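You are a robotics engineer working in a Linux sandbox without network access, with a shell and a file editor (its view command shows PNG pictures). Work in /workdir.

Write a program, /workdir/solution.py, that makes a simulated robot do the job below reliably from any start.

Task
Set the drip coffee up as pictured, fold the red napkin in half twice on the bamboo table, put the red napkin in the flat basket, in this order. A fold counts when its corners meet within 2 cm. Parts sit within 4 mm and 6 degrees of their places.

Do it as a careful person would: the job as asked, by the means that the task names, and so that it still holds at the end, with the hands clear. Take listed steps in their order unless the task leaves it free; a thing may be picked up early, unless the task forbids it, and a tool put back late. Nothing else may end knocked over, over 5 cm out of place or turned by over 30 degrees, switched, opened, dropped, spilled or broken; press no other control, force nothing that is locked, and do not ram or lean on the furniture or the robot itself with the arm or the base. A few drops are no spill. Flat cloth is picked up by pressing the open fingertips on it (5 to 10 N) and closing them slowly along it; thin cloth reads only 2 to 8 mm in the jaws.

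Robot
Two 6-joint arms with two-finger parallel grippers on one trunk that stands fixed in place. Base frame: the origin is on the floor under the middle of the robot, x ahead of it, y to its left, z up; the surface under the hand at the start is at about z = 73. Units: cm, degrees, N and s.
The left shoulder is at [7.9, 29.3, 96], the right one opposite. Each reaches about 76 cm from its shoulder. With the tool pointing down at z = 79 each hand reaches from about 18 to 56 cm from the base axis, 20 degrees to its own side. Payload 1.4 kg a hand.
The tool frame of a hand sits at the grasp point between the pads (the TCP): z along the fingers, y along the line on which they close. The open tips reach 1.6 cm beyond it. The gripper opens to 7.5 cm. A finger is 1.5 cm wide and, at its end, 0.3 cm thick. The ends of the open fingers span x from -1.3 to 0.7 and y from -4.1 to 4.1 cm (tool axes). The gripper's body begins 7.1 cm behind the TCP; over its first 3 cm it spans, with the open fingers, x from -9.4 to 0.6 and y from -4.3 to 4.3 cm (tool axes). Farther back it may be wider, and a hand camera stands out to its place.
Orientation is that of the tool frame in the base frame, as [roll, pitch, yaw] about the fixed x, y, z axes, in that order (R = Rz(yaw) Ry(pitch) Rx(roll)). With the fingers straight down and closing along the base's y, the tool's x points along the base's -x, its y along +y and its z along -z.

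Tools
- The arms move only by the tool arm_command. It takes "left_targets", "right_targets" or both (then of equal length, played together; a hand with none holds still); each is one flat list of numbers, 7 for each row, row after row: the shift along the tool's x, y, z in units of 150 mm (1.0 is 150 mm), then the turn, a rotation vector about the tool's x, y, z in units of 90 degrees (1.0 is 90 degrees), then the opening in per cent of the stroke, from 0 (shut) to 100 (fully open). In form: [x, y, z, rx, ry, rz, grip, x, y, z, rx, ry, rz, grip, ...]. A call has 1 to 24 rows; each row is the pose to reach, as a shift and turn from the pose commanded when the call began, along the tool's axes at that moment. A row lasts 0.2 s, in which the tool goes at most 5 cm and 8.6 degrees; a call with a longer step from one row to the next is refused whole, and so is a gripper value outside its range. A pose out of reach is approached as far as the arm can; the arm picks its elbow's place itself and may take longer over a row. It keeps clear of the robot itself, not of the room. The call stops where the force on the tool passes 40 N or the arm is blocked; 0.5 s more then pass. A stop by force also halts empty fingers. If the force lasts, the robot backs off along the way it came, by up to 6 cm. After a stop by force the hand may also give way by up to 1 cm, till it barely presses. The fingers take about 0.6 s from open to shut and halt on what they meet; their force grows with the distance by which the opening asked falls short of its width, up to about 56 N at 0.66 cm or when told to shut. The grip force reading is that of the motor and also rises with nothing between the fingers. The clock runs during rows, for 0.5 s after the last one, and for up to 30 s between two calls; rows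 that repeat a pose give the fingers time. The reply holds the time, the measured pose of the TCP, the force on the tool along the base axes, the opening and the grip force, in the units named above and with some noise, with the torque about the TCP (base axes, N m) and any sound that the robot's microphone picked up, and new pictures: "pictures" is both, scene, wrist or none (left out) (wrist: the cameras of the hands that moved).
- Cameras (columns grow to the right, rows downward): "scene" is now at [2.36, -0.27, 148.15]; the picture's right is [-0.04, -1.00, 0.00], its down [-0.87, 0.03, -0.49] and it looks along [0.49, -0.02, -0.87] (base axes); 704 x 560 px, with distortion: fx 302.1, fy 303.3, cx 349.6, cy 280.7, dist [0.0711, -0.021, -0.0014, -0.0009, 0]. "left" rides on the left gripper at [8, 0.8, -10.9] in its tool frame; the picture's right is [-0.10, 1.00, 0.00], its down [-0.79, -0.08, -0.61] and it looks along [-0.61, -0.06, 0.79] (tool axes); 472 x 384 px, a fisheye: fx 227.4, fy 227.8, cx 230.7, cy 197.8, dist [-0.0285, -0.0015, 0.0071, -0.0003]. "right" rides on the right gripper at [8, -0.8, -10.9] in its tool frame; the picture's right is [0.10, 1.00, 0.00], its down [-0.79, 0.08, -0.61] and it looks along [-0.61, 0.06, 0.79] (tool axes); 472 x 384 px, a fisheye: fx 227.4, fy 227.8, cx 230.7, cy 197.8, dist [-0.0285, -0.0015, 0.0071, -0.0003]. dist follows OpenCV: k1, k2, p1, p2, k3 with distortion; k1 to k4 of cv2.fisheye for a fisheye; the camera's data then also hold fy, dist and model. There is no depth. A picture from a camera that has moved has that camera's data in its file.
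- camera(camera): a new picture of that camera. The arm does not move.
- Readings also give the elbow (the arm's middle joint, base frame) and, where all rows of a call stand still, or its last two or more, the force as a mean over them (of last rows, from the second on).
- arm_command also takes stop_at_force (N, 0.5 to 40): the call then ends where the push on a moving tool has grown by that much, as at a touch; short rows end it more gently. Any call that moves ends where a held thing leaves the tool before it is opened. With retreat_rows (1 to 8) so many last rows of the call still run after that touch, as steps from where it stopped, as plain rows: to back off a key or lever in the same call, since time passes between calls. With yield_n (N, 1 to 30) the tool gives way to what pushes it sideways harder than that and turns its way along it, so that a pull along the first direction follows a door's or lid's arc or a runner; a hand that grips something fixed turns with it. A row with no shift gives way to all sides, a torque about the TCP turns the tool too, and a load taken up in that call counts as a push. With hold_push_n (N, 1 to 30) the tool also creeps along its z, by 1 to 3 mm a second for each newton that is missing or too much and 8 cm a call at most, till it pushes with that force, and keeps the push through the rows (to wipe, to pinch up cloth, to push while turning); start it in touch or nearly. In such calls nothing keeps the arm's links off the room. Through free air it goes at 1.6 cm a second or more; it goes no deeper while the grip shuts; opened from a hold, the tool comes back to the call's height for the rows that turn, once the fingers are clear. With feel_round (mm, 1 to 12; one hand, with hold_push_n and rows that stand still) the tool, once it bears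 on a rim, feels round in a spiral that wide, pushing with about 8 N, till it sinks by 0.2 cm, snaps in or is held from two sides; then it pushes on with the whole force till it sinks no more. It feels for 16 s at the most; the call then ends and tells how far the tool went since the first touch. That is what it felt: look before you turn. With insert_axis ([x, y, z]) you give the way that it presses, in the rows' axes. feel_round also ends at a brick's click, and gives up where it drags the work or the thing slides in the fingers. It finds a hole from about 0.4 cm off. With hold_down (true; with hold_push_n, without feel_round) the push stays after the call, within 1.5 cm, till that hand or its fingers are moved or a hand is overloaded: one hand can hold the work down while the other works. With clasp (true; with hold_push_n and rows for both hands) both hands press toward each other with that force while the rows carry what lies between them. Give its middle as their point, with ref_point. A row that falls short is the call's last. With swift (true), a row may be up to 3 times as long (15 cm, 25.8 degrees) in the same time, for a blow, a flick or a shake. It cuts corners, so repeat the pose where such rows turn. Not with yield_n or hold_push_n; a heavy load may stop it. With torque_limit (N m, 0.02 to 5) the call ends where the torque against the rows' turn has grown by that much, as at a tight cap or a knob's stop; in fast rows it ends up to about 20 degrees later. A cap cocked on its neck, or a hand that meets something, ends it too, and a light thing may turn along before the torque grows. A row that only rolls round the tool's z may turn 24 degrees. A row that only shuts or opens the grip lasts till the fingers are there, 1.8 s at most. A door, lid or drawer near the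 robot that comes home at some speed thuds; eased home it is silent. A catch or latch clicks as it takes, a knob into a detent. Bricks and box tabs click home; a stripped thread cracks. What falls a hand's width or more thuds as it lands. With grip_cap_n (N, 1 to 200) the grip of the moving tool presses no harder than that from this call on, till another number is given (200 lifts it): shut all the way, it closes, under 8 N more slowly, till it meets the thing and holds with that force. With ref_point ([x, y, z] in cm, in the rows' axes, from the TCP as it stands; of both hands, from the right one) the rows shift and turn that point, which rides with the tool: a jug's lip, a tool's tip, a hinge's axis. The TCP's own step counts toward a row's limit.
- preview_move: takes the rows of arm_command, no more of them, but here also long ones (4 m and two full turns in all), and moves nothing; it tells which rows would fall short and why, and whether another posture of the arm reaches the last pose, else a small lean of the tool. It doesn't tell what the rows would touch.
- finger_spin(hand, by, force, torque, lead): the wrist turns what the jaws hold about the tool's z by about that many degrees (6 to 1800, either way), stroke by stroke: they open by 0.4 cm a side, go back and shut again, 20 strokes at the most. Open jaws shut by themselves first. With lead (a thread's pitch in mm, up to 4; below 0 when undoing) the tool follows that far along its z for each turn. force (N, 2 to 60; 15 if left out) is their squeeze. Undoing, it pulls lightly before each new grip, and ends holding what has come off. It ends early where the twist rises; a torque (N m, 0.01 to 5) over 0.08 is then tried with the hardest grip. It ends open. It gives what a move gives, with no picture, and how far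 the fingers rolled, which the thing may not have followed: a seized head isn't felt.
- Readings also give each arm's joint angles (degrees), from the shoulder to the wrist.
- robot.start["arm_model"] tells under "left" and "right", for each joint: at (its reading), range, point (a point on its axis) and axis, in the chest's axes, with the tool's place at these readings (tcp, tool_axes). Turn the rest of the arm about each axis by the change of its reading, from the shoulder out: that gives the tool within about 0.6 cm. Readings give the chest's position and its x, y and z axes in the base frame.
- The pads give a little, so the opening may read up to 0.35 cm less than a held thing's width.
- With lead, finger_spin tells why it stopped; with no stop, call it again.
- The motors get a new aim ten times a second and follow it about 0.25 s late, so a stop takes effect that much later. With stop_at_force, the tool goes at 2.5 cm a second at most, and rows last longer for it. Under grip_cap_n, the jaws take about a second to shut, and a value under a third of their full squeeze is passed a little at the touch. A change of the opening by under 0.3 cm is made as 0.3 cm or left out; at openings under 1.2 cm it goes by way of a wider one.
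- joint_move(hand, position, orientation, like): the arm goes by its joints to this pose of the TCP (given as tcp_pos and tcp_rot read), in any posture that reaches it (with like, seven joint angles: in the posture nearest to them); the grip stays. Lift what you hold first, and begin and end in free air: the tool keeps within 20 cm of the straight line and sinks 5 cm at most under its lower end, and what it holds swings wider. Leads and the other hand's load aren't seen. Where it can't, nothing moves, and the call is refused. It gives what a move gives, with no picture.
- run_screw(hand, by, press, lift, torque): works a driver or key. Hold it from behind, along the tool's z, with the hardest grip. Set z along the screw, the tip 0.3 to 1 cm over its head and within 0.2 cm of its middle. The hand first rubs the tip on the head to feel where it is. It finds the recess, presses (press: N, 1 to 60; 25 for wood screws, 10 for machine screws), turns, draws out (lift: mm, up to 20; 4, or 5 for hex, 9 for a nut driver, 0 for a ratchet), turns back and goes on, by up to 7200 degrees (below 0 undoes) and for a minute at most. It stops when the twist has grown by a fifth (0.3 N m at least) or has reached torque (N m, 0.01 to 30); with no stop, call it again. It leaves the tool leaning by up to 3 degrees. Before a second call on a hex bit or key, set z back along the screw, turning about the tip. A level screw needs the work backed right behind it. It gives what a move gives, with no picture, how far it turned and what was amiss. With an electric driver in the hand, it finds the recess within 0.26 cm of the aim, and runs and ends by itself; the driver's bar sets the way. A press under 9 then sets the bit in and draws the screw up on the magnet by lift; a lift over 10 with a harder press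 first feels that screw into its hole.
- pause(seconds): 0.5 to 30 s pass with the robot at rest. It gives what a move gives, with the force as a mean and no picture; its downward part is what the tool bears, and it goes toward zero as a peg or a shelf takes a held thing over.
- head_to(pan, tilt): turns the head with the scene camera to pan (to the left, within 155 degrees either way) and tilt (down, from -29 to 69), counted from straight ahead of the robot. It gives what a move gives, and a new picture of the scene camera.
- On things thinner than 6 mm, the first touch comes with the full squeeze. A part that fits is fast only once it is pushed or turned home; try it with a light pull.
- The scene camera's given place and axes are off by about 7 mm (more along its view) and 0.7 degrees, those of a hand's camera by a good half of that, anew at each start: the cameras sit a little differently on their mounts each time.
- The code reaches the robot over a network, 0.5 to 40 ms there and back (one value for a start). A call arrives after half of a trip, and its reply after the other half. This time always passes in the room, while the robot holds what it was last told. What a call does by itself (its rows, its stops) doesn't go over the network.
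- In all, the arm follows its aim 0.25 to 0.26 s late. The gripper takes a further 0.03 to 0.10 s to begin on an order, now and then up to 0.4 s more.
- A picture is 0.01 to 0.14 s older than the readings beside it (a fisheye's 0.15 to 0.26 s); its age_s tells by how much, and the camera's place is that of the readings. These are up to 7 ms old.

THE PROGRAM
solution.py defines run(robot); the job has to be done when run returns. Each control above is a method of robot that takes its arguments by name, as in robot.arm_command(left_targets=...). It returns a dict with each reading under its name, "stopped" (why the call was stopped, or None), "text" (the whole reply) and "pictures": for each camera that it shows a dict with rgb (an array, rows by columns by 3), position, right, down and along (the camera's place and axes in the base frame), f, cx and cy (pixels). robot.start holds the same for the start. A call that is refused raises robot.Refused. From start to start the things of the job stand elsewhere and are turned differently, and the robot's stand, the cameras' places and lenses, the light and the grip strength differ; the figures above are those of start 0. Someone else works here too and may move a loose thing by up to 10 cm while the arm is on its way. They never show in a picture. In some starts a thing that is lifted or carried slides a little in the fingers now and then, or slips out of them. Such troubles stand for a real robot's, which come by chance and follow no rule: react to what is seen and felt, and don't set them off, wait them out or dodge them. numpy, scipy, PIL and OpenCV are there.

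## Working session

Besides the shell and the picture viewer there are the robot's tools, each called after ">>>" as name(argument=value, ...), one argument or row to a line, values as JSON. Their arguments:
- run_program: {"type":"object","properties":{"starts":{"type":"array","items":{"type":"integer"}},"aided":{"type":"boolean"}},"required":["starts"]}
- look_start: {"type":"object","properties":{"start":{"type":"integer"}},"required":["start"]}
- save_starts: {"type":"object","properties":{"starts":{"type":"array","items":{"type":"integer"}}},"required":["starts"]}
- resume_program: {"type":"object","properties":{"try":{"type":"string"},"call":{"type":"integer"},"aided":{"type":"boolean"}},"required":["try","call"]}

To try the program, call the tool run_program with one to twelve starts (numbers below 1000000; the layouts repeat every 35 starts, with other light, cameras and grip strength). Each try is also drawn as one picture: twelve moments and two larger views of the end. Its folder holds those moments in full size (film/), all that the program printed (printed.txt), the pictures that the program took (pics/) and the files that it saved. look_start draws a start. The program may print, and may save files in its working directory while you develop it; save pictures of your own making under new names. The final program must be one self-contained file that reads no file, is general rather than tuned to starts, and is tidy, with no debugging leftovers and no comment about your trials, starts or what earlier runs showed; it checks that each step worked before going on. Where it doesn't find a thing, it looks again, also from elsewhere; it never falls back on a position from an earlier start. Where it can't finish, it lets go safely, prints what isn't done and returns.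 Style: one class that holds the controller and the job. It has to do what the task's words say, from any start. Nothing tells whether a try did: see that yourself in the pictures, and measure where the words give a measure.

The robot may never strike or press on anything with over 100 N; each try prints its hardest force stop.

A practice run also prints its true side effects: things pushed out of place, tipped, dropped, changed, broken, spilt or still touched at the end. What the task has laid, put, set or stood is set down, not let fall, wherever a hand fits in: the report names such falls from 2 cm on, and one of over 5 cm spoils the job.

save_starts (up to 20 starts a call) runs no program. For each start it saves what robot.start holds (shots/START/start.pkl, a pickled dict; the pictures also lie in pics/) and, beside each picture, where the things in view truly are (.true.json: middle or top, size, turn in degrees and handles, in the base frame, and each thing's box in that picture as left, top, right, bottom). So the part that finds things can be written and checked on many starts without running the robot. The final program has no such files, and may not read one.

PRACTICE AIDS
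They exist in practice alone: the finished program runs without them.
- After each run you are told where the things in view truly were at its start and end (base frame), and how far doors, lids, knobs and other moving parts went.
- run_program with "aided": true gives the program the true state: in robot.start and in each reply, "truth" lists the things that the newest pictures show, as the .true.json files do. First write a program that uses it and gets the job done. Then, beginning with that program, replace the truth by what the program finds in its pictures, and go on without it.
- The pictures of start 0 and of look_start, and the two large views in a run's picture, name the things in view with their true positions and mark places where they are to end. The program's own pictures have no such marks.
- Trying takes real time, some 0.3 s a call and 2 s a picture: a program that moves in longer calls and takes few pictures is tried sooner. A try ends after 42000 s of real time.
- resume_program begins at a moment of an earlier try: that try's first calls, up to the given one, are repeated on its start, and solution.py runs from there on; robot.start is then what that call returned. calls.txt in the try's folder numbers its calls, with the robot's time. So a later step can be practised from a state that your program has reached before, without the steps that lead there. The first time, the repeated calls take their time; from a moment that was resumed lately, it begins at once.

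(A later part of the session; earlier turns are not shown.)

View /workdir/tmp/a.png

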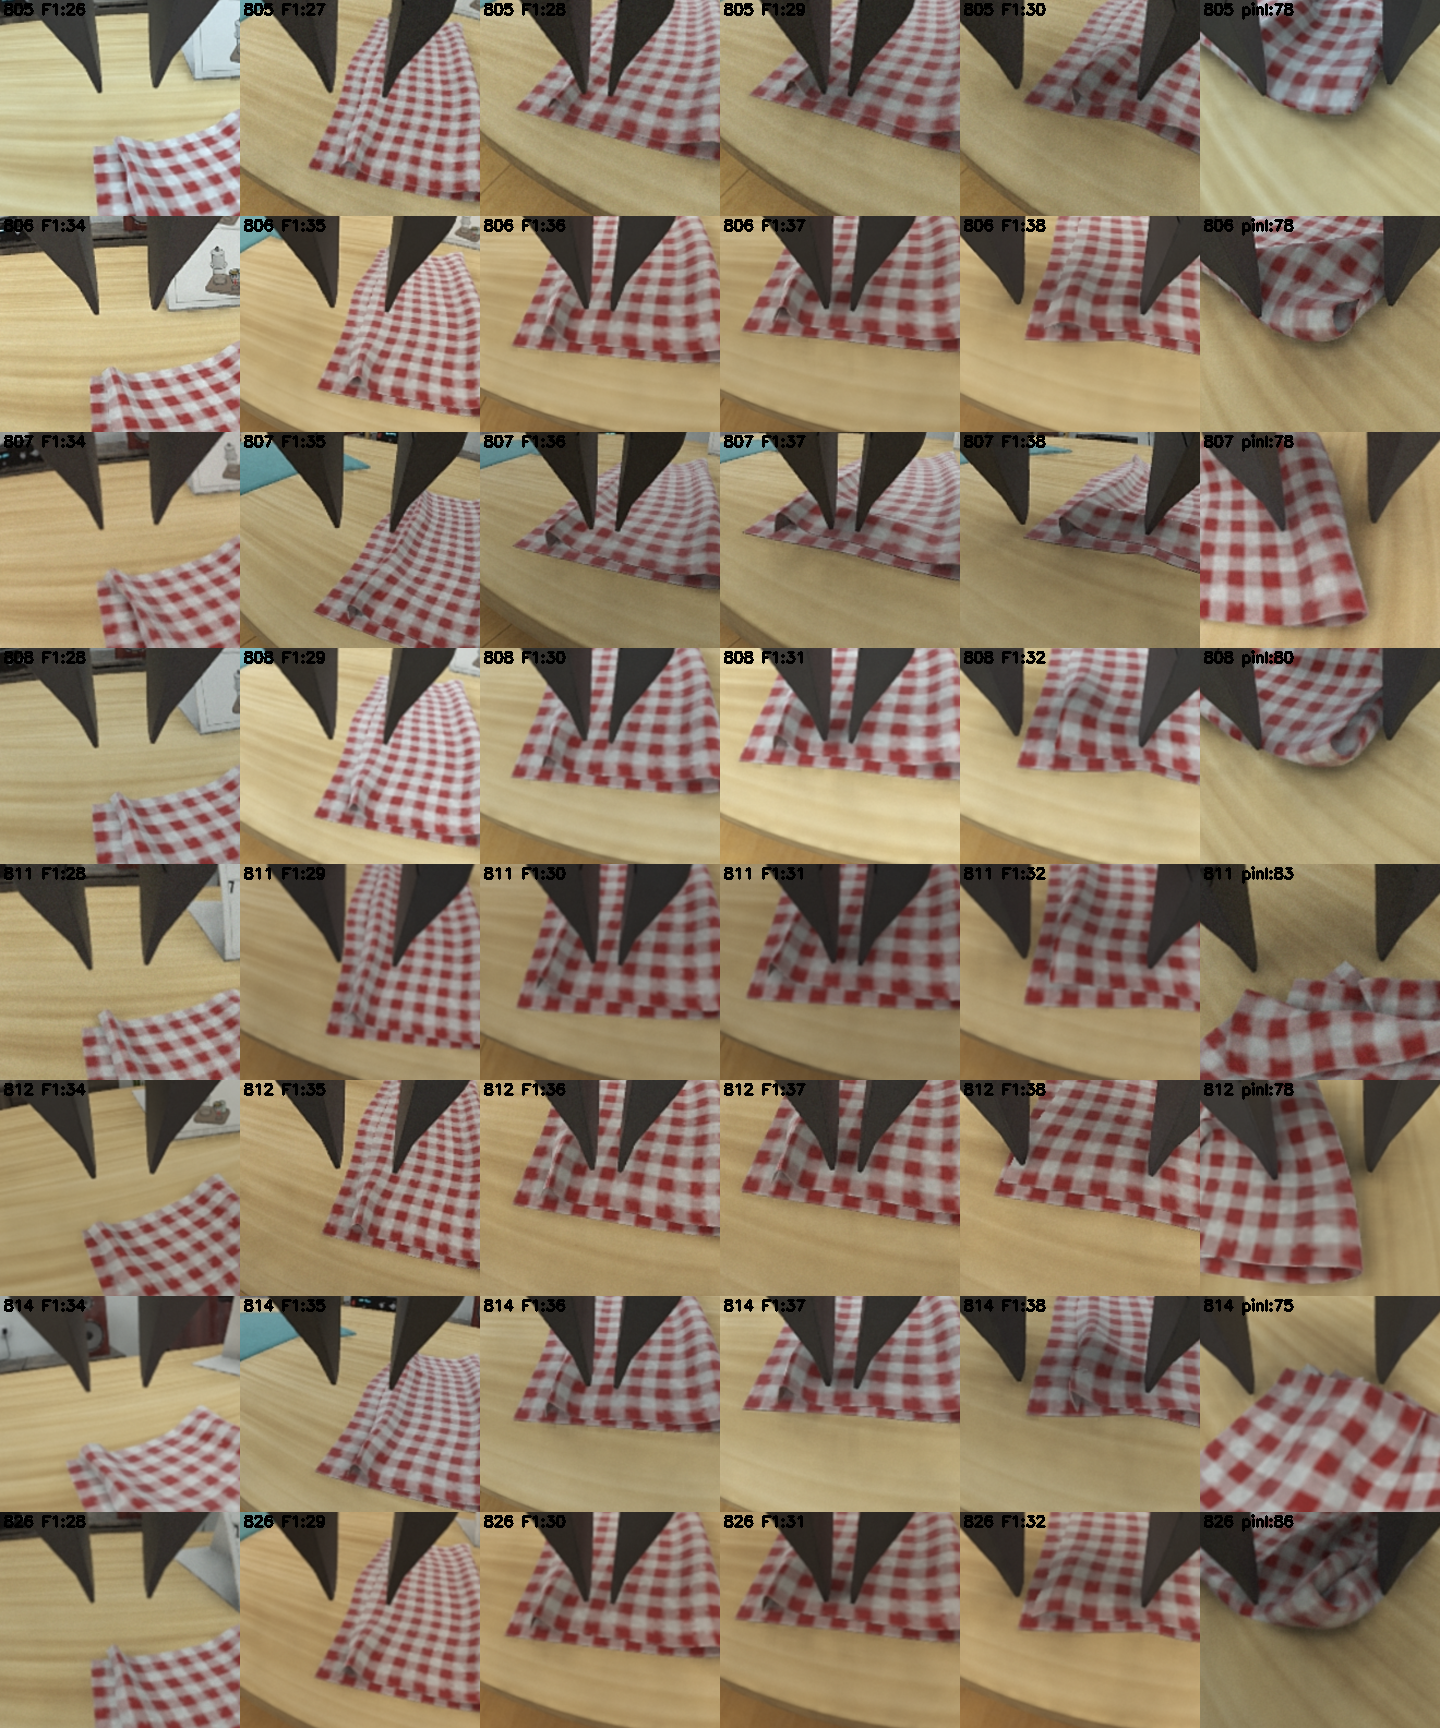

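```bash
cd /workdir; wc -l src/*.py; cat build.sh; cat tmp/x2.py; cat tmp/vars.py
```

```text
  159 src/10_geom.py
   80 src/20_shapes.py
  233 src/30_vision.py
   88 src/35_search.py
  213 src/40_plan.py
   81 src/45_cloth.py
  349 src/50_class.py
  165 src/60_coffee.py
  388 src/70_napkin.py
   58 src/80_run.py
 1814 total
#!/bin/bash
cd /workdir; cat src/[0-9]*.py > tmp/core.py
cp tmp/core.py solution.py; for f in "$@"; do cat tmp/$f.py >> solution.py; done
python3 -c "import ast;ast.parse(open('/workdir/solution.py').read())"

import os
K=os.getcwd().split('start')[-1]
V=dict(aside=17,levels=8,slack=.25,force=8,force2=6,share=.2,follow=.4,margin=3.7,room1=3,near1=27,gap1=5,deep1=3.5,up1=24,way1=((8,6.5),(3,3.2)),hold1=(3.6,3.1),inset1=(1.4,1.2),bias1=(-.4,.9),low1=2,thick=.15,open1=3,fore1=.9,cone=0,turn1=35,wider=1.6,drift=.7,wide2=13.5,up2=13,up3=22,wait2=1.3,lean2=44,out2=0,deep2=3.3,inset2=(2.4,1.2),far=47,over2=-.4,low2=1.6,way2=((-7,6.5),(-3,2.6)),open2=3,fore2=3.2,behind=6.9,past=.5,gap4=1.3,lift4=.2,follow4=.55,inset4=1.0,lean4=4,deep3=2.1,high3=5,fore3=4,low3=1.8,open3=4,pat=1,lean5=3,gap5=7,stages=2,force5=6,speed5=1.3,lane=10.5,yaw5=-115,hang=0,high4=4,high5=6.5,speed3=1.2,end3=8,coffee=0,cap=860,order=1,stow=0)
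V.update(VARS.get(int(K.split('_')[0]),{}))
def tc(s): return np.array(s.truth['red napkin']['own_corners'])
_obs=Dbg.observe
def obs(s,c,p):
    r=_obs(s,c,p)
    if 'red napkin' in s.truth and 'tea' in s.placed:
        C=tc(s);s.P('    NAP',s.nobs-1,c[0],*(C-[0,0,73]),s.truth['red napkin'].get('lies_open'))
    return r
Dbg.observe=obs
def spot(s,hand,frame,side,within):
    f=Job.spot_corner(s,hand,frame,side,within);s.P('    hem',hand[0],within,'from',frame[:2,3],'by',f);return f
Dbg.spot_corner=spot
def pressed(s,frames,held,deep,force):
    Job.pressed(s,frames,held,deep,force)
    for h,f in frames.items():
        t=invert(f)@s.tool(h);s.P('@ pressed',h[0],'obs',s.nobs-1,'miss',held[h]-deep[h],'z %.2f'%carry(t,TIPS)[2],'roll %.1f'%(np.degrees(t[2,1])*np.sign(t[0,1])),s.tilts.get(h))
Dbg.pressed=pressed
Dbg.levelled=lambda s,w,r:s.P('@ level',*['%s %.2f F%.0f>%.1f'%(h[0],s.lever(h,w[h])/s.gap[h]*2,s.reading[h+'_force'][2],r[h]) for h in r])
_att=Job.attempt
def att(s,step,*a):
    if step.__name__=='begin': s.P(VARS.get(int(K.split('_')[0])))
    if not V['coffee'] and step.__name__ in('place','make_room'):
        if a: s.placed.append(a[0]);s.put(a[0],seat(a[0],s.poses()),[0]*6)
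        return True
    if step.__name__=='stow' and not V['stow']: raise KeyboardInterrupt('end')
    if step.__name__=='fold' and not V['coffee']:
        try: step();return True
        except RuntimeError as e: s.P('>>',e);raise KeyboardInterrupt('end')
    if step.__name__=='stow' and V.get('once',1):
        try: step();return True
        except RuntimeError as e: s.P('>>',e);s.release();s.survey();return False
    r=_att(s,step,*a)
    if not r: s.P('FAILED',step.__name__,*a)
    if a==('tea',): s.P('COFFEE DONE at call',s.n);pickle.dump(s.state(),open('coffee.pkl','wb'))
    if not r and step.__name__ in('place','make_room'):
        with contextlib.suppress(RuntimeError): s.release()
        if a: s.placed.append(a[0]);s.missed.discard(a[0])
        return True
    return r
Dbg.attempt=att
_note=Dbg.note
def note(s,r):
    _note(s,r)
    if r['clock']>(V['cap'] if V['coffee'] else 330): raise KeyboardInterrupt('cap')
Dbg.note=note
if not V['coffee']:
    def see(s,c,name): return None if name in s.placed else _see(s,c,name)
    _see=Dbg.see;Dbg.see=see

B0=dict(inset2=(4.3,1.0),deep2=3.5,bias1=(-.4,.5),inset4=1.3)
A=B0|dict(hold1=(3.3,1.8));B=B0|dict(inset1=(1.4,5.5),hold1=(3.3,2.8));D=B0|dict(inset1=(1.4,3.5),hold1=(3.3,2.3));R=dict(order=-1)
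VARS={875:A,878:A|R,879:A,885:A|R,888:B,889:B|R,890:B,893:B|R,894:D,897:D|R,900:D,903:D|R}
```

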